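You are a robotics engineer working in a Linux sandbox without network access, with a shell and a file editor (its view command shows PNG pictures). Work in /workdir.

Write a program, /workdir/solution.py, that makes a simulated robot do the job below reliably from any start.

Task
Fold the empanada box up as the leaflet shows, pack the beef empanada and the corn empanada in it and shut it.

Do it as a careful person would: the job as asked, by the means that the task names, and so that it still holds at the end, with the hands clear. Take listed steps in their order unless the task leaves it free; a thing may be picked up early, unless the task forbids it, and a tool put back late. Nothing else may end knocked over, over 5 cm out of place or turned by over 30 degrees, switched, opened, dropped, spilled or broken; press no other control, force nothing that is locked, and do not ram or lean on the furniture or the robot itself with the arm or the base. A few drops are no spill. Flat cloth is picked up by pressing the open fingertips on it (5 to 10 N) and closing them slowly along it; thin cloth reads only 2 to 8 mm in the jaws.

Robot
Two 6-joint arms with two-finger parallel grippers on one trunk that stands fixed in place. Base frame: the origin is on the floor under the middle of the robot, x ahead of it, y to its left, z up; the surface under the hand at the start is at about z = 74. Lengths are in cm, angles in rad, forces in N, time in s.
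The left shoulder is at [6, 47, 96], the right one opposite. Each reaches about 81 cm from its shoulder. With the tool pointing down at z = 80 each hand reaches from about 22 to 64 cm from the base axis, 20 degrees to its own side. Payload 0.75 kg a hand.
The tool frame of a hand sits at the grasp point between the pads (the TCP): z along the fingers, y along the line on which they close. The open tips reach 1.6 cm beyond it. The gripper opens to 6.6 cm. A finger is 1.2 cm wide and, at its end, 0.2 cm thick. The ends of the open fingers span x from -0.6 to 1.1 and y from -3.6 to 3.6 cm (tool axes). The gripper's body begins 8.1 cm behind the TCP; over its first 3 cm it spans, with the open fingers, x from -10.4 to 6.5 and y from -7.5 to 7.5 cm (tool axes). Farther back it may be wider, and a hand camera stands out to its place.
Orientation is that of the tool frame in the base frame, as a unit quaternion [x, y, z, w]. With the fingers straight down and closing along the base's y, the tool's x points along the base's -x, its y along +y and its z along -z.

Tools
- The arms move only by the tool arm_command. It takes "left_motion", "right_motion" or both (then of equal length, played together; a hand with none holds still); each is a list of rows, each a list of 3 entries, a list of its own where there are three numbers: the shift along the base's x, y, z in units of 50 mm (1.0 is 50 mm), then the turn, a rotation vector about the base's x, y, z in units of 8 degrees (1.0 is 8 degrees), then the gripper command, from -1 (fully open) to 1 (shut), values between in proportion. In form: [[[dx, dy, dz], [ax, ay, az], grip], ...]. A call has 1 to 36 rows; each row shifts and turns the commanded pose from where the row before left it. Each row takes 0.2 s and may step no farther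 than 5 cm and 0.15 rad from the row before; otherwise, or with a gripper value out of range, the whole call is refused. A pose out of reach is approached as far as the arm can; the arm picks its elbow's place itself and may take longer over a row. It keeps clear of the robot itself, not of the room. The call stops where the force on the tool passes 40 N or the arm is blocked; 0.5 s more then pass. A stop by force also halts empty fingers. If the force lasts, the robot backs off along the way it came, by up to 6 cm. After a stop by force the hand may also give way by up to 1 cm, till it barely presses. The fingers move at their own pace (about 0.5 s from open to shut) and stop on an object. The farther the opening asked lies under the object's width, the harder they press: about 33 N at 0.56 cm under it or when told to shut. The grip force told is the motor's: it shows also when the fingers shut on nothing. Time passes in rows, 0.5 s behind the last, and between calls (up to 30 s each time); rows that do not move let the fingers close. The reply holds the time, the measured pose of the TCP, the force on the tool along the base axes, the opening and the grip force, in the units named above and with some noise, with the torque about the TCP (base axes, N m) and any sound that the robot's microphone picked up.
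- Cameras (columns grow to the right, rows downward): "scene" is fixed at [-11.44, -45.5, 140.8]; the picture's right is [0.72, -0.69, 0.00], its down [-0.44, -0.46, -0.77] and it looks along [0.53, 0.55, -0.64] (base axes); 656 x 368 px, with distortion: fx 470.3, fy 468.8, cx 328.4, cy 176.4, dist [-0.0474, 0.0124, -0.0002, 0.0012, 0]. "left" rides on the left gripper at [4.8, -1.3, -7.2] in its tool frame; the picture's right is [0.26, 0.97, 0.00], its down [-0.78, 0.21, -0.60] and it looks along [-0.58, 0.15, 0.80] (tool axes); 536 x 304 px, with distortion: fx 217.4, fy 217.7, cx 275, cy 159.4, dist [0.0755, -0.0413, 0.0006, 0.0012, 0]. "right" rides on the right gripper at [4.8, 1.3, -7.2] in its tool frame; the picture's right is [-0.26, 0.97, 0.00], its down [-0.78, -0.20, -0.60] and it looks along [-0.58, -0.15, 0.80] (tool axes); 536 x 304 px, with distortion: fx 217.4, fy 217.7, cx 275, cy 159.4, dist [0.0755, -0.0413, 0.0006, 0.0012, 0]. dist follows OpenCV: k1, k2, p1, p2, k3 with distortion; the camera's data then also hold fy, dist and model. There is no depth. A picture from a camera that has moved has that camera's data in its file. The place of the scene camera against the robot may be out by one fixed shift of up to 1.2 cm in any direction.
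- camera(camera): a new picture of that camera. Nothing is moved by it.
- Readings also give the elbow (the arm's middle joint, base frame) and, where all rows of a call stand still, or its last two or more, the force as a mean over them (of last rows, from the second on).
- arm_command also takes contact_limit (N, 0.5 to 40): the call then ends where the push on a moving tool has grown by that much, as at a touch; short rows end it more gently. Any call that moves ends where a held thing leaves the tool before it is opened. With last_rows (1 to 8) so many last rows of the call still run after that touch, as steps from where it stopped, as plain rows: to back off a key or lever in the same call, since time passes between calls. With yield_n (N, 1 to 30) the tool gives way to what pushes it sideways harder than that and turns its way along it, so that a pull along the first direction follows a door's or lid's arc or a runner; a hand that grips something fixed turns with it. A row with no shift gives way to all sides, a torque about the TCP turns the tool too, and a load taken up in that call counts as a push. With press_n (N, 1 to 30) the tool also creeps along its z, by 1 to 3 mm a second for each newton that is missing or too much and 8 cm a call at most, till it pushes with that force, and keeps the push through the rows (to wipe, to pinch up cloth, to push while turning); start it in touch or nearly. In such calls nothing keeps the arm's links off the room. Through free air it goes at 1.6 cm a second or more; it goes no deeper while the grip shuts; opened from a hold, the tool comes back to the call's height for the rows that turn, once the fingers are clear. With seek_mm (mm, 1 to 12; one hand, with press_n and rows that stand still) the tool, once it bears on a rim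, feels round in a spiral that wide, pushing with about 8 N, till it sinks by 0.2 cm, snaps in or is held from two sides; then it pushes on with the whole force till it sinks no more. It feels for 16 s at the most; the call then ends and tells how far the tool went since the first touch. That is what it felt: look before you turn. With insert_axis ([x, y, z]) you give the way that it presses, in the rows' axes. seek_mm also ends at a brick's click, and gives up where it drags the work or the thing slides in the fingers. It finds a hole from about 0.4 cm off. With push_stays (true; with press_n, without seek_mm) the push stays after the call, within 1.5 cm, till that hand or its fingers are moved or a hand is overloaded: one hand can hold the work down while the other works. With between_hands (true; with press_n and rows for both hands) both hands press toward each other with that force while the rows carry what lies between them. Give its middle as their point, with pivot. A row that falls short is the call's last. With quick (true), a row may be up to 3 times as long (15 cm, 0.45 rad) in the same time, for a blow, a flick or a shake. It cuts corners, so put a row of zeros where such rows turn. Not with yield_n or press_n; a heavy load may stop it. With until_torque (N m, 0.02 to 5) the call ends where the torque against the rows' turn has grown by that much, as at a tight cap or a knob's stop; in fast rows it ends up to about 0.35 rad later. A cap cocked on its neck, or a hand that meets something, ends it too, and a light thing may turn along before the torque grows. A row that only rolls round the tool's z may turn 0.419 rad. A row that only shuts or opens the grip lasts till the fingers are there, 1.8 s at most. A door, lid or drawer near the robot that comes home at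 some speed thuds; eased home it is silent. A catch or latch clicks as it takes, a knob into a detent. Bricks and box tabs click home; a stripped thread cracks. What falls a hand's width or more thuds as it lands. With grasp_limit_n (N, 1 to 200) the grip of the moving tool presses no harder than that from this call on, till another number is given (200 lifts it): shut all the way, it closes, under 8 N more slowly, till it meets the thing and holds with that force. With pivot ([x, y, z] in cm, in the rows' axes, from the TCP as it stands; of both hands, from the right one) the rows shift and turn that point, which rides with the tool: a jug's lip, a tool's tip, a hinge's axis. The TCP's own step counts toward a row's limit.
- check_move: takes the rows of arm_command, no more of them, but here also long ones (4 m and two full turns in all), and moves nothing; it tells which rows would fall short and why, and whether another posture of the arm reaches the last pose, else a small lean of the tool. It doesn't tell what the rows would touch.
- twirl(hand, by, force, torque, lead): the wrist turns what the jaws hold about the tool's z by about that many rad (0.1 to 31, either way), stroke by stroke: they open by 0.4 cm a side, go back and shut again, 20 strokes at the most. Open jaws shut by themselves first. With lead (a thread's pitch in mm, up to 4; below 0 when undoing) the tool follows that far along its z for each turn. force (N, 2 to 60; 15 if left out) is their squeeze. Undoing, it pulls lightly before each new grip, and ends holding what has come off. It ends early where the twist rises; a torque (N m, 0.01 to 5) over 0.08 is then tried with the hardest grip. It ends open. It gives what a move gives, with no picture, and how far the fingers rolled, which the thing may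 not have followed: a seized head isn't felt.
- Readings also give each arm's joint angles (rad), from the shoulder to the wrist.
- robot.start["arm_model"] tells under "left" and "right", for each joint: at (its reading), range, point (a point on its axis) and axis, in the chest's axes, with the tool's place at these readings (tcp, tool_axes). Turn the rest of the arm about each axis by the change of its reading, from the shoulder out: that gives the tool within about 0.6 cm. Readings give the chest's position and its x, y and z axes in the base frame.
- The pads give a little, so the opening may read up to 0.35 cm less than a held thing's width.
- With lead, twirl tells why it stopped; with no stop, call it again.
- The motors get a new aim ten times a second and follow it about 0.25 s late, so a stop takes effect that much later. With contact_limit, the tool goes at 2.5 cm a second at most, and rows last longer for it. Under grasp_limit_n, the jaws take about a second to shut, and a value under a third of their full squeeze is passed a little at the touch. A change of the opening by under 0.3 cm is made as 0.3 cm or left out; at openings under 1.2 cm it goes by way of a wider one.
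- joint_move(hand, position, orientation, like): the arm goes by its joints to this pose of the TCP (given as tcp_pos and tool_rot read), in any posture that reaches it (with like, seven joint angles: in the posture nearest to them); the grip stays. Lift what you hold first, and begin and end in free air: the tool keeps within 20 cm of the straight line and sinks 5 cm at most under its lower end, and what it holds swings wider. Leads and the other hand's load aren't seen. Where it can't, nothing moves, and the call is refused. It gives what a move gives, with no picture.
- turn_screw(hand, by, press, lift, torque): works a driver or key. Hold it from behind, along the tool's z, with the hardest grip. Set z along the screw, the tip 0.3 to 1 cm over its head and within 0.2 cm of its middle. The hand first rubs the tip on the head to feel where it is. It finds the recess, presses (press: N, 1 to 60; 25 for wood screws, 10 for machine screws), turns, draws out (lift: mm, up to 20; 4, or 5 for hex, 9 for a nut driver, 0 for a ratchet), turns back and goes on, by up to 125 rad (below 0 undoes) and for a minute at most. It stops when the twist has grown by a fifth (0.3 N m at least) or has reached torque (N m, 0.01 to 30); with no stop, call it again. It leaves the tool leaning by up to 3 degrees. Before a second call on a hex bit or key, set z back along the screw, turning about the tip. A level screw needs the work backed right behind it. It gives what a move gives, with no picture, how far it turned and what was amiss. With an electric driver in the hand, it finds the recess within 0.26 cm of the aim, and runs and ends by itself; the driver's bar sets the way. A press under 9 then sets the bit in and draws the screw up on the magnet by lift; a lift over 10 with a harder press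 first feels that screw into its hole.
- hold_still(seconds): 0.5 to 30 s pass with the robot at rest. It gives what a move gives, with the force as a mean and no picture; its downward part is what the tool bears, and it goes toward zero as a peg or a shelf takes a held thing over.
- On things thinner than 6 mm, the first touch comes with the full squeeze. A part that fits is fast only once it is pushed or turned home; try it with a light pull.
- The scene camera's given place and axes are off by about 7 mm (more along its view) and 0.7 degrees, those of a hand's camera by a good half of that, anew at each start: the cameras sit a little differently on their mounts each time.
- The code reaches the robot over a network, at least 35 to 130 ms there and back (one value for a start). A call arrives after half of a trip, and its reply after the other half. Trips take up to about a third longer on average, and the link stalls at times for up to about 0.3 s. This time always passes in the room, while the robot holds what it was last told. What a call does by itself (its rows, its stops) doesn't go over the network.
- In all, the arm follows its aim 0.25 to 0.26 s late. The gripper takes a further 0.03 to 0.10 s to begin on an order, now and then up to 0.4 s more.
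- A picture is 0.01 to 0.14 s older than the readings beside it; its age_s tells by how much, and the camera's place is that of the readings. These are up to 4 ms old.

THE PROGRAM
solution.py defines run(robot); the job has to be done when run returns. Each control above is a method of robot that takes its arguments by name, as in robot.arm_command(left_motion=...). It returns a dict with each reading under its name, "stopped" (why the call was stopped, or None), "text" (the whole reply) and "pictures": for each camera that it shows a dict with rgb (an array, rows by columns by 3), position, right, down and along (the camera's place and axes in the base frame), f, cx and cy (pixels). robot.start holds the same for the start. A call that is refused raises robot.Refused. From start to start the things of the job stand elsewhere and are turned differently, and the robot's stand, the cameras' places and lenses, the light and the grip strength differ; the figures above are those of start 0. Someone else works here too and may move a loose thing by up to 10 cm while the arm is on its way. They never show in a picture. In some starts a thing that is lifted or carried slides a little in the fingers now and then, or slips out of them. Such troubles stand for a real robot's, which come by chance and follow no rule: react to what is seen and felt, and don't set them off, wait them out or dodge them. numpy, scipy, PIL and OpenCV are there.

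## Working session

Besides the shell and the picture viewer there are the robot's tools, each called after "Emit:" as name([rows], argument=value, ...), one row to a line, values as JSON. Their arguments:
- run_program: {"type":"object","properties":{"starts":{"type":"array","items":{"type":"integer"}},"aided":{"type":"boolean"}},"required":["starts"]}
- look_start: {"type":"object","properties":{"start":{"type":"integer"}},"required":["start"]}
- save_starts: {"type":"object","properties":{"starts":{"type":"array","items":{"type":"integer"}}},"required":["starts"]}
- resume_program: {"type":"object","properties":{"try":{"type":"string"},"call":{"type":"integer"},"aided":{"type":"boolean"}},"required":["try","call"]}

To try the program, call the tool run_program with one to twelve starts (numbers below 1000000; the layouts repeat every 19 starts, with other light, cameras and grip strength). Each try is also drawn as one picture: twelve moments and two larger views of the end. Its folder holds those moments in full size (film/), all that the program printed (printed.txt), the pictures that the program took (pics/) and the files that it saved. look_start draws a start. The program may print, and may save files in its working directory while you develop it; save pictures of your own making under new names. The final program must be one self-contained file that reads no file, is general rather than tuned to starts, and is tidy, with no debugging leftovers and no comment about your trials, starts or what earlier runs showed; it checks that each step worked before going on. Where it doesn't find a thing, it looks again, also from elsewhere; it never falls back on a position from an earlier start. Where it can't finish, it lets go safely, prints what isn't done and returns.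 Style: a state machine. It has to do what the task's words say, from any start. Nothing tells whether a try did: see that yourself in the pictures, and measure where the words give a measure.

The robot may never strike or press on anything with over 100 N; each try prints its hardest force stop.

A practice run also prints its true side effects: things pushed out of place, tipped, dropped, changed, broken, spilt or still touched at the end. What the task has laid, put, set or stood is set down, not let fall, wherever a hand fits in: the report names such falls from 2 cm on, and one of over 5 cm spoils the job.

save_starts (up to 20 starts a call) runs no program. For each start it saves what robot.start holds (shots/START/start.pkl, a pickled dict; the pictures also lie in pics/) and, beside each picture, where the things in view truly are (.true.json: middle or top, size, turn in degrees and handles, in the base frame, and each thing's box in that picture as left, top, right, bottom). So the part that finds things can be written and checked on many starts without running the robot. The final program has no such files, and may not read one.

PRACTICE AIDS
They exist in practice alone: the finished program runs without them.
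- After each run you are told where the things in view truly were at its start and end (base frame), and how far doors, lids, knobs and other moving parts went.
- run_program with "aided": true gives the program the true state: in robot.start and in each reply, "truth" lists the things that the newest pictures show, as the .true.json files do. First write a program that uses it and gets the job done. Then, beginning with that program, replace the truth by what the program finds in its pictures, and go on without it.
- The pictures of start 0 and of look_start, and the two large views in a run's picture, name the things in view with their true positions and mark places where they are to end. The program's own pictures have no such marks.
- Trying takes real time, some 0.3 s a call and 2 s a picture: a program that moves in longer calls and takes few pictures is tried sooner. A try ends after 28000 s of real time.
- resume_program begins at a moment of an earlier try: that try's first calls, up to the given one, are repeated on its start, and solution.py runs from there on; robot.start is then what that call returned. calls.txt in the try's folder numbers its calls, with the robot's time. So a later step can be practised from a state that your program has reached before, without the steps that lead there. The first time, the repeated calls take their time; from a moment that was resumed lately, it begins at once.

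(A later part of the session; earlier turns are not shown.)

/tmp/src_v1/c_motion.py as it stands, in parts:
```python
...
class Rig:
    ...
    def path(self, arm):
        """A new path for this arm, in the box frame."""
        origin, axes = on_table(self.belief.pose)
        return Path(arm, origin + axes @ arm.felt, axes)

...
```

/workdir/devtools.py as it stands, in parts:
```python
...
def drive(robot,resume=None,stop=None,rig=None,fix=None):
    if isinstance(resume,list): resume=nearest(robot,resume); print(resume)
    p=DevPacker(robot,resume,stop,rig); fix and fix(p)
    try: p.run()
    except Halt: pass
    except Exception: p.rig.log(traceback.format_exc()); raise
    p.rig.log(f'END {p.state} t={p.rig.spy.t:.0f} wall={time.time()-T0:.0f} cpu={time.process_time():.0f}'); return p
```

View /workdir/v/a.png

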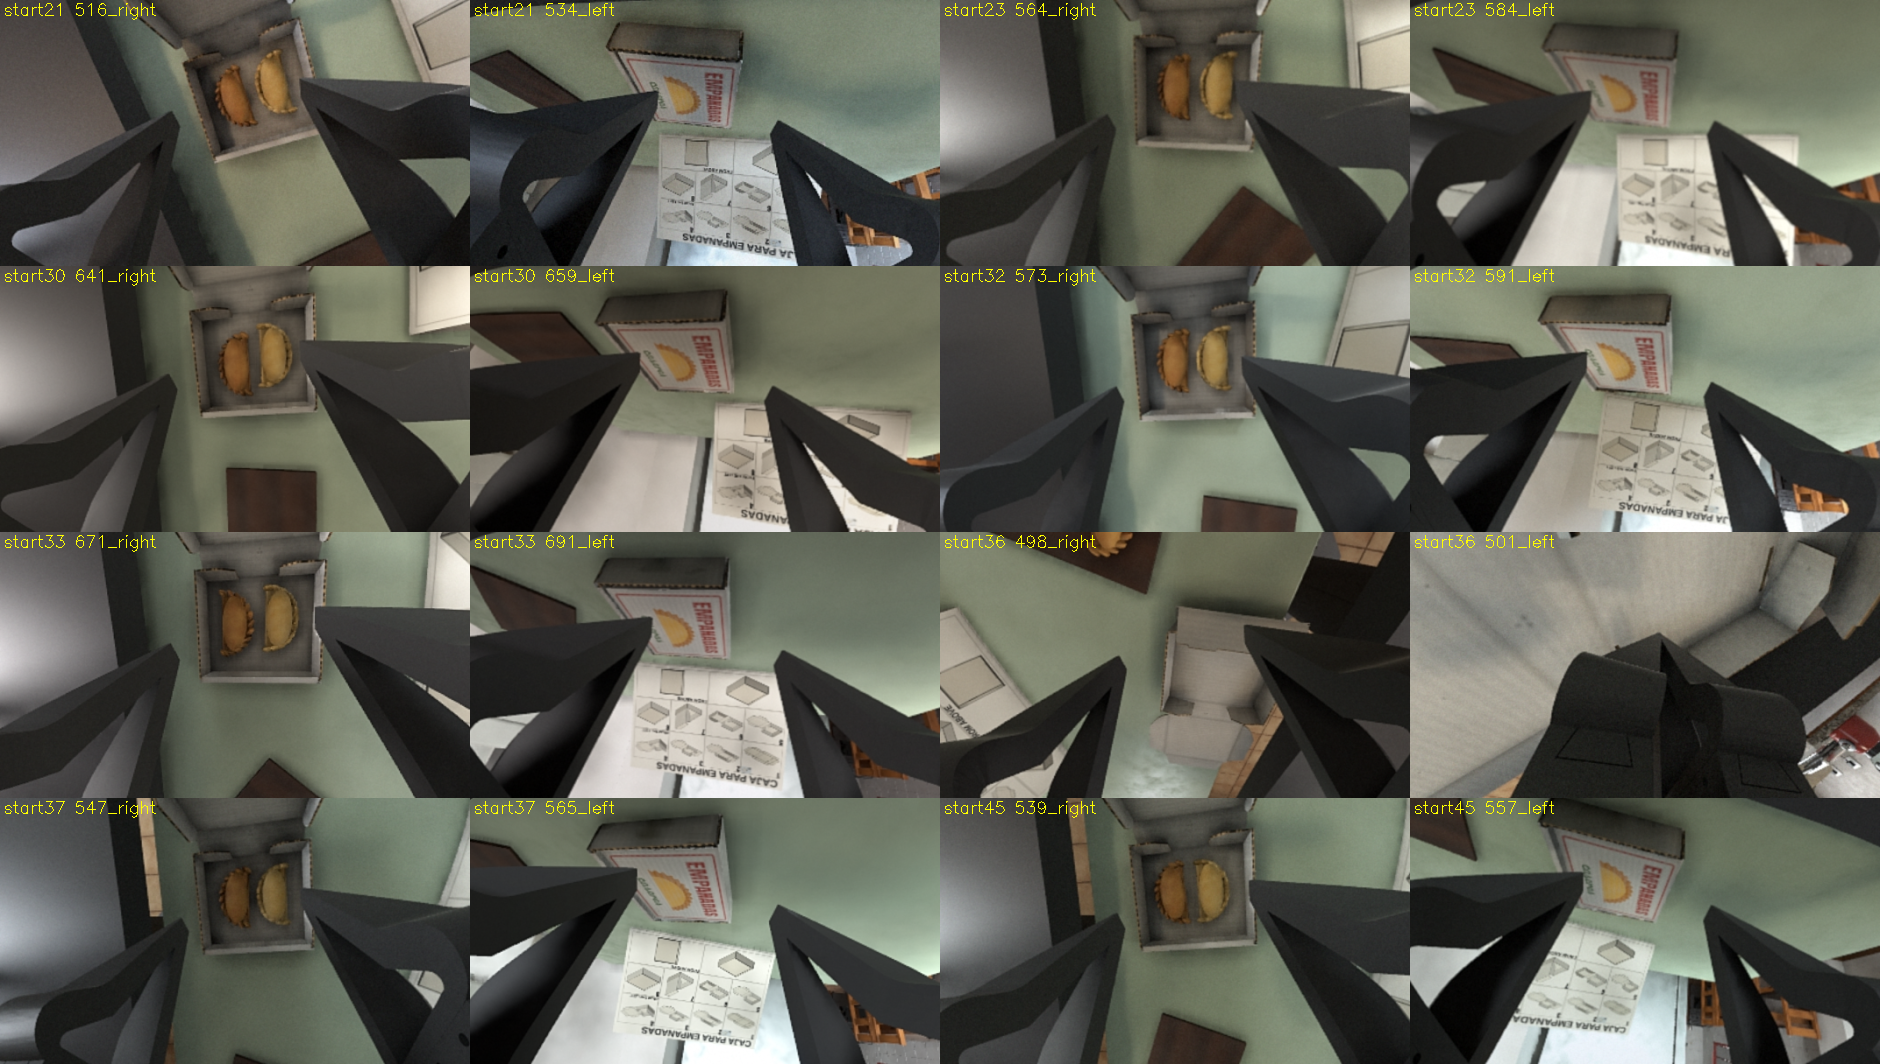

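```bash
cd /workdir && sed -n '/^class FrontJob/,$p' src/f_steps.py
```

```text
class FrontJob(EdgeLift):
    """Works on the front wall from outside, while the other hand holds the floor from behind."""

    def __init__(self, name, angles):
        self.front, self.slope = deg(angles[INDEX['front']]), deg(angles[MOVED_BY[INDEX['inner']]].sum())
        self.flat = bool(self.front < 12 and self.slope < 50)
        width, lean, self.GAP = (5.02, 22, OPEN) if self.flat else (3.8, 38, 0)
        super().__init__('top', width, (0,), (lean,), (0,))
        self.name = name
        lid = 0.85 * deg(angles[INDEX['lid']])  # a raised lid gives way
        self.prepare(holds_from_behind(standing_points(with_angle(angles, 'lid', lid))))

    def load(self, way, spots):
        return np.maximum(super().load(way, spots), 10 + 14 * spots[:, 1])

    def axes(self, way, lean):
        return tool_axes(leaning(EY, lean), way[2] * self.out)


class TopCrease(FrontJob):
    """Creases the top of the front wall.

    The inner wall is gripped and drawn up till it is in line with the front wall. The pads then take hold across the
    inner wall's crease and keep that flat, so that twisting them bends the other one.
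    A stop is the front wall's angle and the inner wall's slope.
    """

    PUSH, CARRY = 11.0, 50
    IN_LINE, LOOSE = (70, 70), (16, 92)
    TWIST, SLIDING, BEARING = (IN_LINE, (66, 102), (2, 126)), 1.8, 2.0
    outcome, watched = {'front': 20, 'top': 68, 'inner': 8}, ('front', 'top', 'inner')

    def __init__(self, angles):
        super().__init__('top', angles)

    def first(self):
        return self.front, np.clip(self.slope, 57, 100)

    def grip(self, way, stop, depth=0.0):
        """The fingertips' place and the tool's axes; at depth 1 the pads cover the inner wall's crease."""
        front, slope = stop
        reach = (1 - depth) * (0.7 * self.along(front) + 1.9 * self.along(slope)) + depth * 0.05 * self.along(slope)
        return HINGE[INDEX['front']] + WIDTH[INDEX['front']] * self.along(front) + reach, self.axes(way, 90 - slope)

    def astride(self, way, above=0.0):
        """The open fingers on both sides of an inner wall that is up already."""
        point, R = self.grip(way, self.first())
        return point - above * R[:, 2], R, TIP, OPEN

    def leave(self, way):
        point, R = self.grip(way, self.LOOSE)
        return point - 4 * R[:, 2], R, TIP, 3.0

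    def keys(self, way):
        return tool_keys([(self.at(way, self.width + 1, 0), *self.tool(way), self.GAP),
                          self.hover(way) if self.flat else self.astride(way, 4), (*self.astride(way)[:3], 4),
                          (*self.grip(way, self.IN_LINE), TIP, 2),
                          *((*self.grip(way, stop, 1), TIP, 2) for stop in self.TWIST), self.leave(way)])

    def lead(self, rig, arm, way, stops, depth, push=0.0):
        path = rig.path(arm)
        for start, end in zip(stops, stops[1:]):
            for stop in np.linspace(start, end, 2 + int(np.abs(vec(end) - start).max() / 6))[1:]:
                path.put(*self.grip(way, stop, depth), TIP, push=push * self.along(stop[0] + 90))
        return path

    def deepen(self, rig, arm, way):
        """Get the pads over the one crease but not the other; as the arm gives way, their depth is checked."""
        point, R = self.grip(way, self.TWIST[0], 1)
        aim, radius = point, point - HINGE[INDEX['front']]
        for _ in range(3):
            path = rig.path(arm).to(gap=self.SLIDING, rows=3).to(aim, R, step=0.5)
            rig.play(path.to(rows=1).to(gap=0, rows=4).to(rows=2))
            too_high = norm((radius + aim - point + rig.miss(arm))[1:]) - norm(radius)
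            if not arm.holds_card():
                raise Trouble('the top of the wall is not in the fingers')
            if abs(too_high) < 0.17:
                break
            aim = aim - too_high * unit(radius)

    def perform(self, rig, arm, holder, way):
        point, R = self.grip(way, self.first())
        if self.flat:
            self.take_edge(rig, arm, holder, way, point, R, self.slope > 15)
        else:
            self.touch_down(rig, arm, way)
            path = rig.path(arm).by(9 * UP, push=ZERO).to(*self.astride(way, 4)).to(*self.astride(way), step=1.2)
            rig.play(path.to(point, step=0.6).to(gap=0, rows=5).to(rows=2))
        if not arm.holds_card():
            raise Trouble('the inner wall is not in the fingers')
        rig.play(self.lead(rig, arm, way, (self.first(), self.IN_LINE, self.TWIST[0]), 0, self.BEARING), holding=True)
        self.deepen(rig, arm, way)
        rig.play(self.lead(rig, arm, way, self.TWIST, 1), holding=True)
        rig.wait(CREASING)
        path = self.lead(rig, arm, way, (self.TWIST[-1], self.LOOSE), 1).to(gap=3.0, rows=4)
        rig.play(path.to(*self.leave(way), step=1.2))


class TopRecrease(TopCrease):
    """The same for a wall that is curled already: it is drawn back first, and gripped anew where it rests."""

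    TWIST, SLIDING, BEARING = ((36, 72), (30, 102), (2, 126)), 4.5, 0.0

    def first(self):
        return 15, 90

    def astride(self, way, above=0.0):
        edge = HINGE[INDEX['front']] + 4.85 * self.along(self.front) + 4.7 * self.along(self.slope)
        return vec(0, max(edge[1], -11) - 2.2, edge[2] - 2 + above), self.axes(way, 0), TIP, OPEN


class FrontRoll(FrontJob):
    """Raises the front wall, curls the inner wall over the ears and pinches it till its tabs click home."""

    SPRUNG = {'front': 48, 'top': 66, 'inner': 30}
    LATCHED = {'front': 89, 'top': 84, 'inner': 96, 'side+': 89, 'side-': 89, 'front ear+': 90, 'front ear-': 90}
    watched = ('front', 'top', 'inner')
    # the outer fingertip's way: how far inside the front crease and how high, and the tool's lean
    RISE = ((-6.2, 0.3, 38), (-3.8, 0.4, 38), (-3.3, 1.9, 38), (-2.0, 3.1, 40), (-0.1, 3.4, 42))
    # the inner wall's slopes; it is let up in between, so that the ears slip back against the front wall
    CURL = ((148, 160, 168, 175), (165, 158, 158), (168, 176, 182), (170, 162, 162), (172, 180, 186), (192, 200),
            (208, 218, 228, 236, 242))
    PINCH, SHUT_WALL = vec(0, -7.3, 0.55), (0.7, 1.1)

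    def __init__(self, angles):
        self.rise = self.RISE[2 * int(angles[INDEX['front']] > rad(36)):]
        super().__init__('front', angles)

    def stop(self, way, inside, height, lean):
        return vec(0, HINGE[INDEX['front'], 1] + inside, height), self.axes(way, lean), finger(way[2]), OPEN

    def astride(self, way):
        """Where the open fingers are ready to go down on both sides of the inner wall."""
        point, R, pivot, gap = self.stop(way, *self.rise[0])
        return point - 5.5 * R[:, 2], R, pivot, gap

    def curl(self, way, slope):
        """The inner fingertip near the inner wall's edge, with that wall at a slope and the outer tip on the front."""
        radius, lean = np.interp(slope, (200, 245), (3.5, 3.9)), np.interp(slope, (150, 180, 220), (42, 21, 0))
        tip = vec(0, -6.97, 4.68) + radius * self.along(slope) + HALF * self.along(slope - 90)
        gap = (tip[1] + 7.85) / np.cos(rad(lean))
        return tip, self.axes(way, lean), finger(-way[2], gap), gap

    def keys(self, way):
        return tool_keys([(self.at(way, self.width + 0.6, 0), *self.tool(way), 0), self.astride(way),
                          *(self.stop(way, *stop) for stop in self.rise[::2]), self.curl(way, 245)])

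    def perform(self, rig, arm, holder, way):
        clicks = rig.clicks
        self.touch_down(rig, arm, way)
        rig.belief.expect_angles(self.SPRUNG)
        path = rig.path(arm).to(*self.astride(way)[:3], push=ZERO, step=1.5).to(gap=OPEN, rows=3)
        for stop in self.rise:
            point, R, pivot, gap = self.stop(way, *stop)
            push = 3.5 * unit(np.cross(self.axis, point - HINGE[INDEX['front']])) * (stop != self.rise[0])
            path.to(point, R, pivot, gap, push, step=0.7, rows=3)
        rig.play(path)
        for slopes in self.CURL:
            path = rig.path(arm)
            for slope in slopes:
                point, R, pivot, gap = self.curl(way, slope)
                push = vec(0, np.interp(slope, (160, 190), (3.5, 1.5)),
                           -np.interp(slope, (160, 185, 200, 246), (0, 3, 7, 3)))
                path.to(point, R, pivot, gap, push, rows=3)
            rig.play(path)
        rig.play(rig.path(arm).to(vec(0, -7.9, self.PINCH[2]), pivot=finger(way[2], 3.3), gap=3.3, push=EY, rows=5))
        for lean in (0, 4, -5) * 4:
            rig.play(rig.path(arm).to(self.PINCH, self.axes(way, lean), TIP, 0, rows=4).to(rows=2))
            if rig.clicks > clicks or arm.holds_card():
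                break
        pinched = self.SHUT_WALL[0] < arm.opening < self.SHUT_WALL[1]
        rig.play(rig.path(arm).to(self.PINCH + 0.4 * UP, self.axes(way, 0), gap=3.0, push=ZERO, rows=3))
        if pinched or rig.clicks > clicks:
            rig.belief.expect_angles(self.LATCHED, 0.5)
            self.watched = ['front']
        rig.play(rig.path(arm).to(vec(0, -8.3, 1.2), pivot=finger(way[2]), gap=OPEN, rows=4).by(6 * UP, step=1.5))
```

```bash
cd /workdir && sed -n '/^class Job/,$p' src/e_plan.py; cat > solution.py <<'E'
import sys; sys.path.insert(0,'/workdir')
from devtools import *
def run(robot): drive(robot,stop=lambda p:p.state in ('lid','wings'))
E
```

```text
class Job:
    """A step done by one hand while the other presses the box on the table.

    A subclass gives `ways` to do it, their `keys` (tool poses) and `load` (the twist on the holding hand), and the
    `outcome`: the angles at which it leaves hinges, of which the `watched` ones are to be looked at afterwards.
    """

    home, outcome, watched, close_looks = vec(39, 25, np.pi), {}, (), True

    def prepare(self, holds):
        self.holds = holds
        self.work = Poses([self.keys(way) for way in self.ways])
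        self.hold = Poses([hold.keys for hold in holds])
        gaps = apart(self.hold.balls[:, -1], RADII, self.work.balls.reshape(len(self.ways), -1, 3),
                     np.tile(RADII, self.work.p.shape[1])).T
        spots = vec([hold.spot for hold in holds])
        twist = vec([self.load(way, spots) for way in self.ways])
        self.together = np.minimum((gaps - 1.0) / 3.0, (125 - twist) / 70)
        self.merit = (vec([self.like(way) for way in self.ways])[:, None] - twist / 500
                      - vec([abs(hold.lean) for hold in holds]) / 400)

    def like(self, way):
        return 0.0

    def liking(self, rig, hand):
        """The merit of each way with each hold, less for those that have gone wrong before."""
        liking = self.merit
        for _, way, hold in (stance for stance in rig.setbacks[type(self), self.name] if stance[0] == hand):
            liking = liking - 0.2 * np.add.outer(vec([other == way for other in self.ways]),
                                                 vec([norm(other.spot - hold.spot) < 1 for other in self.holds]))
        return liking

    def stance(self, rig, pose, least=0.0):
        """The best (score, working hand, way, hold) with the box at `pose`; None if all score under `least`."""
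        best = None
        for hand in SIGN:
            work = self.work.comfort(rig, hand, pose)
            for name, arm, way, spot in rig.dead_ends:
                if (name, arm) == (self.name, hand) and way in self.ways and norm((pose - spot) * [1, 1, 15]) < 2.5:
                    work[self.ways.index(way)] = 0
            ways = np.flatnonzero(work > least)
            holds = np.flatnonzero((self.together[ways] > least).any(0))
            if len(holds) == 0:
                continue
            hold = self.hold.comfort(rig, OTHER[hand], pose, 0.06, holds)
            score = np.minimum(np.minimum(work[ways, None], hold), self.together[np.ix_(ways, holds)])
            liked = np.where(score > least, np.minimum(score, 1) + self.liking(rig, hand)[np.ix_(ways, holds)], -np.inf)
            i, j = np.unravel_index(liked.argmax(), liked.shape)
            if score[i, j] > least and (best is None or liked[i, j] > best[0]):
                best = (liked[i, j], min(score[i, j], 1), hand, self.ways[ways[i]], self.holds[holds[j]])
        return best and best[1:]

    def take_hold(self, rig, holder, hold):
        """Set the holding hand down, and trim its push till the force reads as it should."""
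        self.press = -hold.force / 4 * UP
        path = rig.path(holder).to(hold.spot + hold.entry / 5, hold.R)
        rig.play(path.to(hold.spot, push=self.press, rows=4).to(rows=2))
        for share in (0.8, 1.0) if hold.force else ():
            excess = holder.force @ path.axes - share * hold.force * UP
            self.press = self.press + np.clip(excess, -16, 16)
            rig.play(rig.path(holder).to(push=self.press, rows=2).to(rows=2))

    def run(self, rig, hand, way, hold):
        arm, holder, self.taken = rig.arms[hand], rig.arms[OTHER[hand]], hold
        park(rig, arm)
        rig.approach(holder, hold.spot + hold.entry, hold.R, hold.pivot, hold.gap)
        check_box(rig, holder, self.close_looks)
        self.take_hold(rig, holder, hold)
        rig.approach(arm, *self.hover(way))
        check_box(rig, arm, self.close_looks)
        self.perform(rig, arm, holder, way)
        rig.belief.expect_angles(self.outcome)
        park(rig, arm)
        rig.play(rig.path(holder).to(push=ZERO, rows=2).by(4 * UP))
```

Emit:
run_program(starts=[36,33,37,32,29,22], aided=true)

```text
start 36: the program ran to its end; ended at 884 s after 281 calls; force stops 0; side effects: none; picture: runs/076_start36/film.png
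truly, at the start (base frame, cm): empanada box middle [41.2, 36.6, 74.1], turned 28.0 degrees; beef empanada middle [46.2, -10.8, 76.1], turned 83.0 degrees; empanada box inside top [41.1, 36.8, 74.3], turned 28.0 degrees; corn empanada middle [55.9, -13.1, 76.1], turned 68.0 degrees; empanada box back wall middle [36.5, 45.3, 74.1], turned to -0.0 degrees (shut 90.0, open 0.0); empanada box right back ear middle [45.6, 50.2, 74.1], turned to 0.0 degrees (shut 90.0, open 0.0); empanada box right side middle [50.3, 41.5, 74.1], turned to 0.0 degrees (shut 90.0, open 0.0); empanada box lid middle [32.0, 53.6, 74.1], turned to -0.0 degrees (shut 90.0, open 0.0); empanada box left back ear middle [27.3, 40.4, 74.1], turned to 0.0 degrees (shut 90.0, open 0.0); empanada box left side middle [32.0, 31.7, 74.1], turned to 0.0 degrees (shut 90.0, open 0.0); empanada box right lid wing middle [40.1, 58.3, 74.1], turned to 0.0 degrees (shut 90.0, open 0.0); empanada box front wall middle [45.9, 27.9, 74.1], turned to -0.0 degrees (shut 90.0, open 0.0); empanada box right front ear middle [55.1, 32.6, 74.1], turned to -0.0 degrees (shut 90.0, open 0.0); serving board middle [51.0, -12.0, 74.4], turned 76.0 degrees; empanada box wall top middle [47.1, 25.6, 74.1], turned to -0.0 degrees (shut 90.0, open 0.0); empanada box left front ear middle [36.8, 22.7, 74.1], turned to -0.0 degrees (shut 90.0, open 0.0)
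truly, at the end (base frame, cm): empanada box middle [32.9, 18.7, 74.1], turned 169.0 degrees; beef empanada middle [46.2, -10.8, 76.1], turned 83.0 degrees; empanada box inside top [32.8, 18.5, 74.3], turned 169.0 degrees; corn empanada middle [55.9, -13.1, 76.1], turned 68.0 degrees; empanada box right front ear middle [29.0, 26.9, 76.5], turned to 89.6 degrees (shut 90.0, open 0.0); empanada box right side middle [24.8, 20.2, 76.4], turned to 88.7 degrees (shut 90.0, open 0.0); empanada box wall top middle [34.3, 25.9, 78.7], turned to 79.9 degrees (shut 90.0, open 0.0); empanada box inner wall middle [34.2, 25.5, 76.6], turned to 99.0 degrees (shut 90.0, open 0.0); empanada box front wall middle [34.3, 26.2, 76.4], turned to 89.4 degrees (shut 90.0, open 0.0); empanada box right back ear middle [25.9, 12.5, 76.4], turned to 89.3 degrees (shut 90.0, open 0.0); empanada box left side middle [40.9, 17.1, 76.4], turned to 88.7 degrees (shut 90.0, open 0.0); empanada box left back ear middle [37.0, 10.4, 76.4], turned to 88.8 degrees (shut 90.0, open 0.0); empanada box back wall middle [31.0, 8.9, 74.2], turned to 0.0 degrees (shut 90.0, open 0.0); empanada box right lid wing middle [19.9, 1.2, 74.2], turned to 0.2 degrees (shut 90.0, open 0.0); empanada box lid middle [29.2, -0.3, 74.1], turned to -0.0 degrees (shut 90.0, open 0.0); empanada box left lid wing middle [38.4, -2.4, 74.2], turned to 0.2 degrees (shut 90.0, open 0.0)
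truly, parts that move: empanada box back wall turns from 90 (shut) to 0 (open) degrees: -0 at the start, -1.8 to 0.8 on the way, 0 at the end; empanada box right back ear turns from 90 (shut) to 0 (open) degrees: 0 at the start, 0 to 149.8 on the way, 89.3 at the end; empanada box right side turns from 90 (shut) to 0 (open) degrees: 0 at the start, -0.1 to 134.7 on the way, 88.7 at the end; empanada box lid turns from 90 (shut) to 0 (open) degrees: -0 at the start, -0.2 to 2.2 on the way, -0 at the end; empanada box left back ear turns from 90 (shut) to 0 (open) degrees: 0 at the start, -7.8 to 148.7 on the way, 88.8 at the end; empanada box left side turns from 90 (shut) to 0 (open) degrees: 0 at the start, 0 to 138.2 on the way, 88.7 at the end; empanada box right lid wing turns from 90 (shut) to 0 (open) degrees: 0 at the start, 0 to 0.2 on the way, 0.2 at the end; empanada box front wall turns from 90 (shut) to 0 (open) degrees: -0 at the start, -0 to 90.5 on the way, 89.4 at the end

start 33: the program ran to its end; ended at 893 s after 288 calls; force stops 0; side effects: none; picture: runs/076_start33/film.png
truly, at the start (base frame, cm): empanada box middle [37.1, 20.4, 74.1], turned -166.0 degrees; beef empanada middle [34.9, -21.4, 76.1], turned 57.0 degrees; empanada box inside top [37.1, 20.3, 74.3], turned -166.0 degrees; corn empanada middle [42.5, -27.8, 76.1], turned 42.0 degrees; empanada box right back ear middle [29.4, 8.4, 74.1], turned to 0.0 degrees (shut 90.0, open 0.0); empanada box back wall middle [39.5, 10.8, 74.1], turned to -0.0 degrees (shut 90.0, open 0.0); serving board middle [38.7, -24.6, 74.4], turned 50.0 degrees; empanada box right lid wing middle [32.7, -0.9, 74.1], turned to 0.0 degrees (shut 90.0, open 0.0); empanada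 box lid middle [41.7, 1.7, 74.1], turned to 0.0 degrees (shut 90.0, open 0.0); empanada box right side middle [27.0, 17.9, 74.1], turned to 0.0 degrees (shut 90.0, open 0.0); empanada box left back ear middle [49.5, 13.4, 74.1], turned to 0.0 degrees (shut 90.0, open 0.0); empanada box left lid wing middle [50.9, 3.7, 74.1], turned to 0.0 degrees (shut 90.0, open 0.0); empanada box lid flap middle [43.9, -7.0, 74.1], turned to 0.0 degrees (shut 90.0, open 0.0); empanada box left side middle [47.2, 22.9, 74.1], turned to 0.0 degrees (shut 90.0, open 0.0); empanada box front wall middle [34.7, 30.1, 74.1], turned to -0.0 degrees (shut 90.0, open 0.0); empanada box right front ear middle [24.5, 27.8, 74.1], turned to -0.0 degrees (shut 90.0, open 0.0)
truly, at the end (base frame, cm): empanada box middle [32.4, 20.9, 74.1], turned 179.0 degrees; beef empanada middle [34.9, -21.4, 76.1], turned 57.0 degrees; empanada box inside top [32.4, 20.8, 74.3], turned 179.0 degrees; corn empanada middle [42.5, -27.8, 76.1], turned 42.0 degrees; empanada box wall top middle [32.6, 28.3, 78.7], turned to 81.0 degrees (shut 90.0, open 0.0); empanada box inner wall middle [32.6, 27.9, 76.5], turned to 98.0 degrees (shut 90.0, open 0.0); empanada box front wall middle [32.6, 28.6, 76.4], turned to 89.4 degrees (shut 90.0, open 0.0); empanada box right side middle [24.2, 21.1, 76.4], turned to 89.2 degrees (shut 90.0, open 0.0); empanada box left side middle [40.6, 20.8, 76.4], turned to 89.3 degrees (shut 90.0, open 0.0); empanada box right back ear middle [26.6, 13.7, 76.4], turned to 89.8 degrees (shut 90.0, open 0.0); empanada box left back ear middle [37.9, 13.5, 76.4], turned to 89.6 degrees (shut 90.0, open 0.0); empanada box back wall middle [32.2, 11.0, 74.2], turned to 0.1 degrees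 (shut 90.0, open 0.0); serving board middle [38.7, -24.6, 74.4], turned 50.0 degrees; empanada box lid middle [32.0, 1.6, 74.2], turned to -0.1 degrees (shut 90.0, open 0.0); empanada box right lid wing middle [22.6, 1.5, 74.2], turned to 0.2 degrees (shut 90.0, open 0.0); empanada box left lid wing middle [41.4, 1.1, 74.2], turned to 0.2 degrees (shut 90.0, open 0.0)
truly, parts that move: empanada box right back ear turns from 90 (shut) to 0 (open) degrees: 0 at the start, -9.2 to 150.2 on the way, 89.8 at the end; empanada box back wall turns from 90 (shut) to 0 (open) degrees: -0 at the start, -3.6 to 1.2 on the way, 0.1 at the end; empanada box right lid wing turns from 90 (shut) to 0 (open) degrees: 0 at the start, -0.1 to 0.2 on the way, 0.2 at the end; empanada box lid turns from 90 (shut) to 0 (open) degrees: 0 at the start, -0.3 to 3.4 on the way, -0.1 at the end; empanada box right side turns from 90 (shut) to 0 (open) degrees: 0 at the start, 0 to 139.8 on the way, 89.2 at the end; empanada box left back ear turns from 90 (shut) to 0 (open) degrees: 0 at the start, -11.2 to 149.9 on the way, 89.6 at the end; empanada box left lid wing turns from 90 (shut) to 0 (open) degrees: 0 at the start, 0 to 0.2 on the way, 0.2 at the end; empanada box lid flap turns from 90 (shut) to 0 (open) degrees: 0 at the start, 0 to 0.4 on the way, 0.4 at the end

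start 37: the program ran to its end; ended at 1071 s after 351 calls; force stops 2, the hardest at 40 N; side effects: none; picture: runs/076_start37/film.png
truly, at the start (base frame, cm): empanada box middle [38.2, 20.7, 74.1], turned -20.0 degrees; beef empanada middle [32.7, -26.9, 76.1], turned 78.0 degrees; empanada box inside top [38.3, 20.9, 74.3], turned -20.0 degrees; corn empanada middle [42.2, -30.1, 76.1], turned 63.0 degrees; empanada box back wall middle [41.6, 30.0, 74.1], turned to -0.0 degrees (shut 90.0, open 0.0); empanada box right side middle [48.0, 17.1, 74.1], turned to 0.0 degrees (shut 90.0, open 0.0); empanada box left side middle [28.4, 24.3, 74.1], turned to 0.0 degrees (shut 90.0, open 0.0); empanada box right back ear middle [51.4, 26.4, 74.1], turned to 0.0 degrees (shut 90.0, open 0.0); empanada box front wall middle [34.8, 11.4, 74.1], turned to -0.0 degrees (shut 90.0, open 0.0); empanada box left back ear middle [31.9, 33.5, 74.1], turned to 0.0 degrees (shut 90.0, open 0.0); empanada box wall top middle [33.9, 8.9, 74.1], turned to -0.0 degrees (shut 90.0, open 0.0); empanada box right front ear middle [44.5, 7.6, 74.1], turned to -0.0 degrees (shut 90.0, open 0.0); empanada box lid middle [44.9, 38.8, 74.1], turned to 0.0 degrees (shut 90.0, open 0.0); empanada box left front ear middle [25.0, 14.7, 74.1], turned to -0.0 degrees (shut 90.0, open 0.0); empanada box inner wall middle [33.1, 6.5, 74.1], turned to 0.0 degrees (shut 90.0, open 0.0); empanada box right lid wing middle [53.8, 35.9, 74.1], turned to 0.0 degrees (shut 90.0, open 0.0)
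truly, at the end (base frame, cm): empanada box middle [35.2, 18.2, 74.1], turned -179.0 degrees; beef empanada middle [32.7, -26.9, 76.1], turned 78.0 degrees; empanada box inside top [35.2, 18.1, 74.3], turned -179.0 degrees; corn empanada middle [42.2, -30.1, 76.1], turned 63.0 degrees; empanada box wall top middle [35.0, 25.6, 78.7], turned to 79.7 degrees (shut 90.0, open 0.0); empanada box right side middle [27.0, 18.1, 76.4], turned to 89.3 degrees (shut 90.0, open 0.0); empanada box inner wall middle [35.0, 25.2, 76.6], turned to 99.3 degrees (shut 90.0, open 0.0); empanada box front wall middle [35.0, 25.9, 76.4], turned to 89.5 degrees (shut 90.0, open 0.0); empanada box right back ear middle [29.7, 10.8, 76.4], turned to 89.6 degrees (shut 90.0, open 0.0); empanada box left side middle [43.3, 18.4, 76.4], turned to 89.9 degrees (shut 90.0, open 0.0); empanada box left back ear middle [40.9, 11.0, 76.4], turned to 89.4 degrees (shut 90.0, open 0.0); empanada box back wall middle [35.3, 8.3, 74.2], turned to 0.0 degrees (shut 90.0, open 0.0); serving board middle [37.4, -28.5, 74.4], turned 71.0 degrees; empanada box right lid wing middle [26.1, -1.6, 74.2], turned to 0.2 degrees (shut 90.0, open 0.0); empanada box lid middle [35.5, -1.1, 74.2], turned to -0.0 degrees (shut 90.0, open 0.0); empanada box lid flap middle [35.7, -10.0, 74.2], turned to 0.8 degrees (shut 90.0, open 0.0)
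truly, parts that move: empanada box back wall turns from 90 (shut) to 0 (open) degrees: -0 at the start, -2.2 to 1.4 on the way, 0 at the end; empanada box right side turns from 90 (shut) to 0 (open) degrees: 0 at the start, 0 to 138.9 on the way, 89.3 at the end; empanada box left side turns from 90 (shut) to 0 (open) degrees: 0 at the start, 0 to 143.1 on the way, 89.9 at the end; empanada box right back ear turns from 90 (shut) to 0 (open) degrees: 0 at the start, -6.4 to 150.2 on the way, 89.6 at the end; empanada box front wall turns from 90 (shut) to 0 (open) degrees: -0 at the start, -0.3 to 90.9 on the way, 89.5 at the end; empanada box left back ear turns from 90 (shut) to 0 (open) degrees: 0 at the start, -19.7 to 149.8 on the way, 89.4 at the end; empanada box wall top turns from 90 (shut) to 0 (open) degrees: -0 at the start, -0 to 110.2 on the way, 79.7 at the end; empanada box right front ear turns from 90 (shut) to 0 (open) degrees: -0 at the start, -6.7 to 121.4 on the way, 89.6 at the end
sides: a move fell short
sides: stopped in row 23 (right hand): the force on the tool passed its limit at 40 N (the readings are from after the stop); the commanded pose is now the measured one
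front: stopped in row 1 (right hand): the force on the tool passed its limit at 40 N (the readings are from after the stop); the commanded pose is now the measured one

start 32: the program ran to its end; ended at 1036 s after 345 calls; force stops 0; side effects: none; picture: runs/076_start32/film.png
truly, at the start (base frame, cm): empanada box middle [36.5, 21.0, 74.1], turned 174.0 degrees; beef empanada middle [42.7, -19.6, 76.1], turned 0.0 degrees; empanada box inside top [36.5, 20.9, 74.3], turned 174.0 degrees; corn empanada middle [41.5, -29.6, 76.1], turned -15.0 degrees; serving board middle [42.1, -24.6, 74.4], turned -7.0 degrees; empanada box back wall middle [35.4, 11.2, 74.1], turned to -0.0 degrees (shut 90.0, open 0.0); empanada box lid flap middle [33.3, -7.1, 74.1], turned to 0.0 degrees (shut 90.0, open 0.0); empanada box right back ear middle [25.1, 12.4, 74.1], turned to 0.0 degrees (shut 90.0, open 0.0); empanada box lid middle [34.3, 1.8, 74.1], turned to 0.0 degrees (shut 90.0, open 0.0); empanada box right side middle [26.1, 22.2, 74.1], turned to 0.0 degrees (shut 90.0, open 0.0); empanada box left back ear middle [45.7, 10.1, 74.1], turned to 0.0 degrees (shut 90.0, open 0.0); empanada box right lid wing middle [24.9, 2.6, 74.1], turned to 0.0 degrees (shut 90.0, open 0.0); empanada box left side middle [46.8, 19.9, 74.1], turned to 0.0 degrees (shut 90.0, open 0.0); empanada box left lid wing middle [43.6, 0.5, 74.1], turned to 0.0 degrees (shut 90.0, open 0.0); empanada box front wall middle [37.6, 30.9, 74.1], turned to -0.0 degrees (shut 90.0, open 0.0); empanada box right front ear middle [27.3, 32.3, 74.1], turned to -0.0 degrees (shut 90.0, open 0.0)
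truly, at the end (base frame, cm): empanada box middle [31.2, 20.9, 74.1], turned -176.0 degrees; beef empanada middle [42.7, -19.6, 76.1], turned 0.0 degrees; empanada box inside top [31.2, 20.8, 74.3], turned -176.0 degrees; corn empanada middle [41.5, -29.6, 76.1], turned -15.0 degrees; empanada box wall top middle [30.6, 28.3, 78.7], turned to 79.6 degrees (shut 90.0, open 0.0); empanada box inner wall middle [30.7, 27.9, 76.6], turned to 99.4 degrees (shut 90.0, open 0.0); empanada box front wall middle [30.6, 28.6, 76.4], turned to 89.5 degrees (shut 90.0, open 0.0); empanada box left side middle [39.3, 21.5, 76.4], turned to 88.7 degrees (shut 90.0, open 0.0); empanada box right side middle [23.0, 20.3, 76.4], turned to 88.7 degrees (shut 90.0, open 0.0); empanada box right back ear middle [26.1, 13.2, 76.4], turned to 90.0 degrees (shut 90.0, open 0.0); empanada box left back ear middle [37.3, 14.0, 76.4], turned to 89.2 degrees (shut 90.0, open 0.0); empanada box back wall middle [31.9, 11.0, 74.1], turned to 0.0 degrees (shut 90.0, open 0.0); serving board middle [42.1, -24.6, 74.4], turned -7.0 degrees; empanada box lid middle [32.6, 1.7, 74.1], turned to -0.0 degrees (shut 90.0, open 0.0); empanada box left lid wing middle [42.0, 2.1, 74.2], turned to 0.2 degrees (shut 90.0, open 0.0); empanada box right lid wing middle [23.2, 0.7, 74.2], turned to 0.2 degrees (shut 90.0, open 0.0)
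truly, parts that move: empanada box back wall turns from 90 (shut) to 0 (open) degrees: -0 at the start, -1.7 to 2.2 on the way, 0 at the end; empanada box lid flap turns from 90 (shut) to 0 (open) degrees: 0 at the start, 0 to 0.5 on the way, 0.4 at the end; empanada box right back ear turns from 90 (shut) to 0 (open) degrees: 0 at the start, -3.7 to 150.7 on the way, 90 at the end; empanada box lid turns from 90 (shut) to 0 (open) degrees: 0 at the start, -0.3 to 2.1 on the way, -0 at the end; empanada box right side turns from 90 (shut) to 0 (open) degrees: 0 at the start, 0 to 137.3 on the way, 88.7 at the end; empanada box left back ear turns from 90 (shut) to 0 (open) degrees: 0 at the start, -3.4 to 149.4 on the way, 89.2 at the end; empanada box right lid wing turns from 90 (shut) to 0 (open) degrees: 0 at the start, 0 to 0.2 on the way, 0.2 at the end; empanada box left side turns from 90 (shut) to 0 (open) degrees: 0 at the start, -0.1 to 137 on the way, 88.7 at the end
sides: the edge did not come up

start 29: the program ran to its end; ended at 938 s after 306 calls; force stops 0; side effects: none; picture: runs/076_start29/film.png
truly, at the start (base frame, cm): empanada box middle [47.5, 27.0, 74.1], turned 161.0 degrees; beef empanada middle [58.4, -11.0, 76.1], turned -62.0 degrees; empanada box inside top [47.5, 26.8, 74.3], turned 161.0 degrees; corn empanada middle [49.1, -14.6, 76.1], turned -77.0 degrees; empanada box right back ear middle [34.5, 20.9, 74.1], turned to 0.0 degrees (shut 90.0, open 0.0); empanada box right side middle [37.7, 30.3, 74.1], turned to 0.0 degrees (shut 90.0, open 0.0); empanada box lid flap middle [38.5, 0.2, 74.1], turned to 0.0 degrees (shut 90.0, open 0.0); empanada box back wall middle [44.4, 17.5, 74.1],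 turned to -0.0 degrees (shut 90.0, open 0.0); empanada box right lid wing middle [32.3, 11.4, 74.1], turned to 0.0 degrees (shut 90.0, open 0.0); empanada box lid middle [41.4, 8.6, 74.1], turned to 0.0 degrees (shut 90.0, open 0.0); empanada box right front ear middle [40.9, 39.9, 74.1], turned to -0.0 degrees (shut 90.0, open 0.0); serving board middle [53.7, -12.8, 74.4], turned -69.0 degrees; empanada box front wall middle [50.7, 36.4, 74.1], turned to -0.0 degrees (shut 90.0, open 0.0); empanada box left lid wing middle [50.2, 5.4, 74.1], turned to 0.0 degrees (shut 90.0, open 0.0); empanada box left back ear middle [54.2, 14.3, 74.1], turned to 0.0 degrees (shut 90.0, open 0.0); empanada box wall top middle [51.6, 38.8, 74.1], turned to -0.0 degrees (shut 90.0, open 0.0)
truly, at the end (base frame, cm): empanada box middle [32.4, 20.3, 74.1], turned 179.0 degrees; beef empanada middle [58.4, -11.0, 76.1], turned -62.0 degrees; empanada box inside top [32.4, 20.2, 74.3], turned 179.0 degrees; corn empanada middle [49.1, -14.6, 76.1], turned -77.0 degrees; empanada box wall top middle [32.5, 27.7, 78.7], turned to 80.9 degrees (shut 90.0, open 0.0); empanada box right side middle [24.2, 20.5, 76.4], turned to 88.8 degrees (shut 90.0, open 0.0); empanada box inner wall middle [32.5, 27.3, 76.5], turned to 98.1 degrees (shut 90.0, open 0.0); empanada box front wall middle [32.5, 28.0, 76.4], turned to 89.4 degrees (shut 90.0, open 0.0); empanada box right back ear middle [26.6, 13.1, 76.4], turned to 89.1 degrees (shut 90.0, open 0.0); empanada box left side middle [40.6, 20.2, 76.4], turned to 88.8 degrees (shut 90.0, open 0.0); empanada box left back ear middle [37.9, 12.9, 76.4], turned to 90.0 degrees (shut 90.0, open 0.0); empanada box back wall middle [32.2,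 10.4, 74.2], turned to 0.0 degrees (shut 90.0, open 0.0); empanada box right lid wing middle [22.7, 0.9, 74.2], turned to 0.2 degrees (shut 90.0, open 0.0); empanada box lid middle [32.1, 1.0, 74.2], turned to -0.0 degrees (shut 90.0, open 0.0); empanada box left lid wing middle [41.5, 0.6, 74.2], turned to 0.2 degrees (shut 90.0, open 0.0); empanada box lid flap middle [31.9, -7.9, 74.2], turned to 0.1 degrees (shut 90.0, open 0.0)
truly, parts that move: empanada box right back ear turns from 90 (shut) to 0 (open) degrees: 0 at the start, 0 to 149.7 on the way, 89.1 at the end; empanada box right side turns from 90 (shut) to 0 (open) degrees: 0 at the start, -0.2 to 134.8 on the way, 88.8 at the end; empanada box lid flap turns from 90 (shut) to 0 (open) degrees: 0 at the start, 0 to 0.1 on the way, 0.1 at the end; empanada box back wall turns from 90 (shut) to 0 (open) degrees: -0 at the start, -2.7 to 1.8 on the way, 0 at the end; empanada box right lid wing turns from 90 (shut) to 0 (open) degrees: 0 at the start, 0 to 0.2 on the way, 0.2 at the end; empanada box lid turns from 90 (shut) to 0 (open) degrees: 0 at the start, -0.3 to 2.8 on the way, -0 at the end; empanada box right front ear turns from 90 (shut) to 0 (open) degrees: -0 at the start, -1 to 122 on the way, 89.6 at the end; empanada box front wall turns from 90 (shut) to 0 (open) degrees: -0 at the start, -0 to 93.7 on the way, 89.4 at the end
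front: the box is not where it was

start 22: the program ran to its end; ended at 1826 s after 569 calls; force stops 1, the hardest at 41 N; side effects: none; picture: runs/076_start22/film.png
truly, at the start (base frame, cm): empanada box middle [48.3, 34.3, 74.1], turned -9.0 degrees; beef empanada middle [48.0, -8.9, 76.1], turned -108.0 degrees; empanada box inside top [48.4, 34.4, 74.3], turned -9.0 degrees; corn empanada middle [39.0, -4.7, 76.1], turned -123.0 degrees; serving board middle [43.5, -6.8, 74.4], turned -115.0 degrees; empanada box left side middle [38.0, 35.8, 74.1], turned to 0.0 degrees (shut 90.0, open 0.0); empanada box left front ear middle [36.5, 25.7, 74.1], turned to -0.0 degrees (shut 90.0, open 0.0); empanada box front wall middle [46.9, 24.4, 74.1], turned to -0.0 degrees (shut 90.0, open 0.0); empanada box wall top middle [46.5, 21.9, 74.1], turned to -0.0 degrees (shut 90.0, open 0.0); empanada box left back ear middle [39.5, 45.6, 74.1], turned to 0.0 degrees (shut 90.0, open 0.0); empanada box inner wall middle [46.1, 19.4, 74.1], turned to 0.0 degrees (shut 90.0, open 0.0); empanada box back wall middle [49.8, 44.1, 74.1], turned to -0.0 degrees (shut 90.0, open 0.0); empanada box right side middle [58.6, 32.7, 74.1], turned to 0.0 degrees (shut 90.0, open 0.0); empanada box right front ear middle [57.1, 22.6, 74.1], turned to -0.0 degrees (shut 90.0, open 0.0); empanada box right back ear middle [60.1, 42.5, 74.1], turned to 0.0 degrees (shut 90.0, open 0.0); empanada box left lid wing middle [42.0, 55.0, 74.1], turned to 0.0 degrees (shut 90.0, open 0.0)
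truly, at the end (base frame, cm): empanada box middle [33.2, 19.1, 74.2], turned -179.0 degrees; beef empanada middle [48.0, -8.9, 76.1], turned -108.0 degrees; empanada box inside top [33.2, 18.9, 74.3], turned -179.0 degrees; corn empanada middle [39.0, -4.7, 76.1], turned -123.0 degrees; empanada box wall top middle [33.0, 30.2, 77.3], turned to 64.6 degrees (shut 90.0, open 0.0); empanada box inner wall middle [33.1, 27.9, 77.8], turned to 73.2 degrees (shut 90.0, open 0.0); empanada box right front ear middle [26.4, 25.4, 77.4], turned to 109.1 degrees (shut 90.0, open 0.0); empanada box front wall middle [33.1, 28.5, 75.6], turned to 38.3 degrees (shut 90.0, open 0.0); empanada box left front ear middle [39.7, 25.5, 77.3], turned to 111.1 degrees (shut 90.0, open 0.0); empanada box right side middle [24.1, 18.9, 76.2], turned to 63.6 degrees (shut 90.0, open 0.0); empanada box left side middle [42.3, 19.3, 76.2], turned to 67.5 degrees (shut 90.0, open 0.0); empanada box lid flap middle [33.7, -5.3, 84.6], turned to 1.3 degrees (shut 90.0, open 0.0); empanada box right back ear middle [26.5, 11.4, 77.3], turned to 83.9 degrees (shut 90.0, open 0.0); empanada box left back ear middle [40.0, 11.8, 77.2], turned to 88.2 degrees (shut 90.0, open 0.0); empanada box back wall middle [33.4, 9.2, 74.2], turned to -0.1 degrees (shut 90.0, open 0.0); serving board middle [43.5, -6.8, 74.4], turned -115.0 degrees
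truly, parts that move: empanada box left side turns from 90 (shut) to 0 (open) degrees: 0 at the start, 0 to 137.1 on the way, 67.5 at the end; empanada box left front ear turns from 90 (shut) to 0 (open) degrees: -0 at the start, -3.5 to 170.7 on the way, 111.1 at the end; empanada box front wall turns from 90 (shut) to 0 (open) degrees: -0 at the start, -4.5 to 111.7 on the way, 38.3 at the end; empanada box wall top turns from 90 (shut) to 0 (open) degrees: -0 at the start, -0.7 to 106.7 on the way, 64.6 at the end; empanada box left back ear turns from 90 (shut) to 0 (open) degrees: 0 at the start, -3.6 to 148 on the way, 88.2 at the end; empanada box inner wall turns from 90 (shut) to 0 (open) degrees: 0 at the start, 0 to 118.8 on the way, 73.2 at the end; empanada box back wall turns from 90 (shut) to 0 (open) degrees: -0 at the start, -2.6 to 8.9 on the way, -0.1 at the end; empanada box right side turns from 90 (shut) to 0 (open) degrees: 0 at the start, 0 to 130.3 on the way, 63.6 at the end
sides: a move fell short
sides: a move fell short
front: the box is not where it was
front: stopped in row 5 (left hand): the force on the tool passed its limit at 41 N (the readings are from after the stop); the commanded pose is now the measured one
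front: the box is not where it was
front: the inner wall is not in the fingers
front: the box was not found
front: the box is not where it was
front: the inner wall is not in the fingers
front: the box is not where it was
front: the inner wall is not in the fingers
front: the box is not where it was
Not done: lock the front wall, lift the lid, fold the wings, fold the flap, raise the back wall, pack the empanadas, shut the box
```

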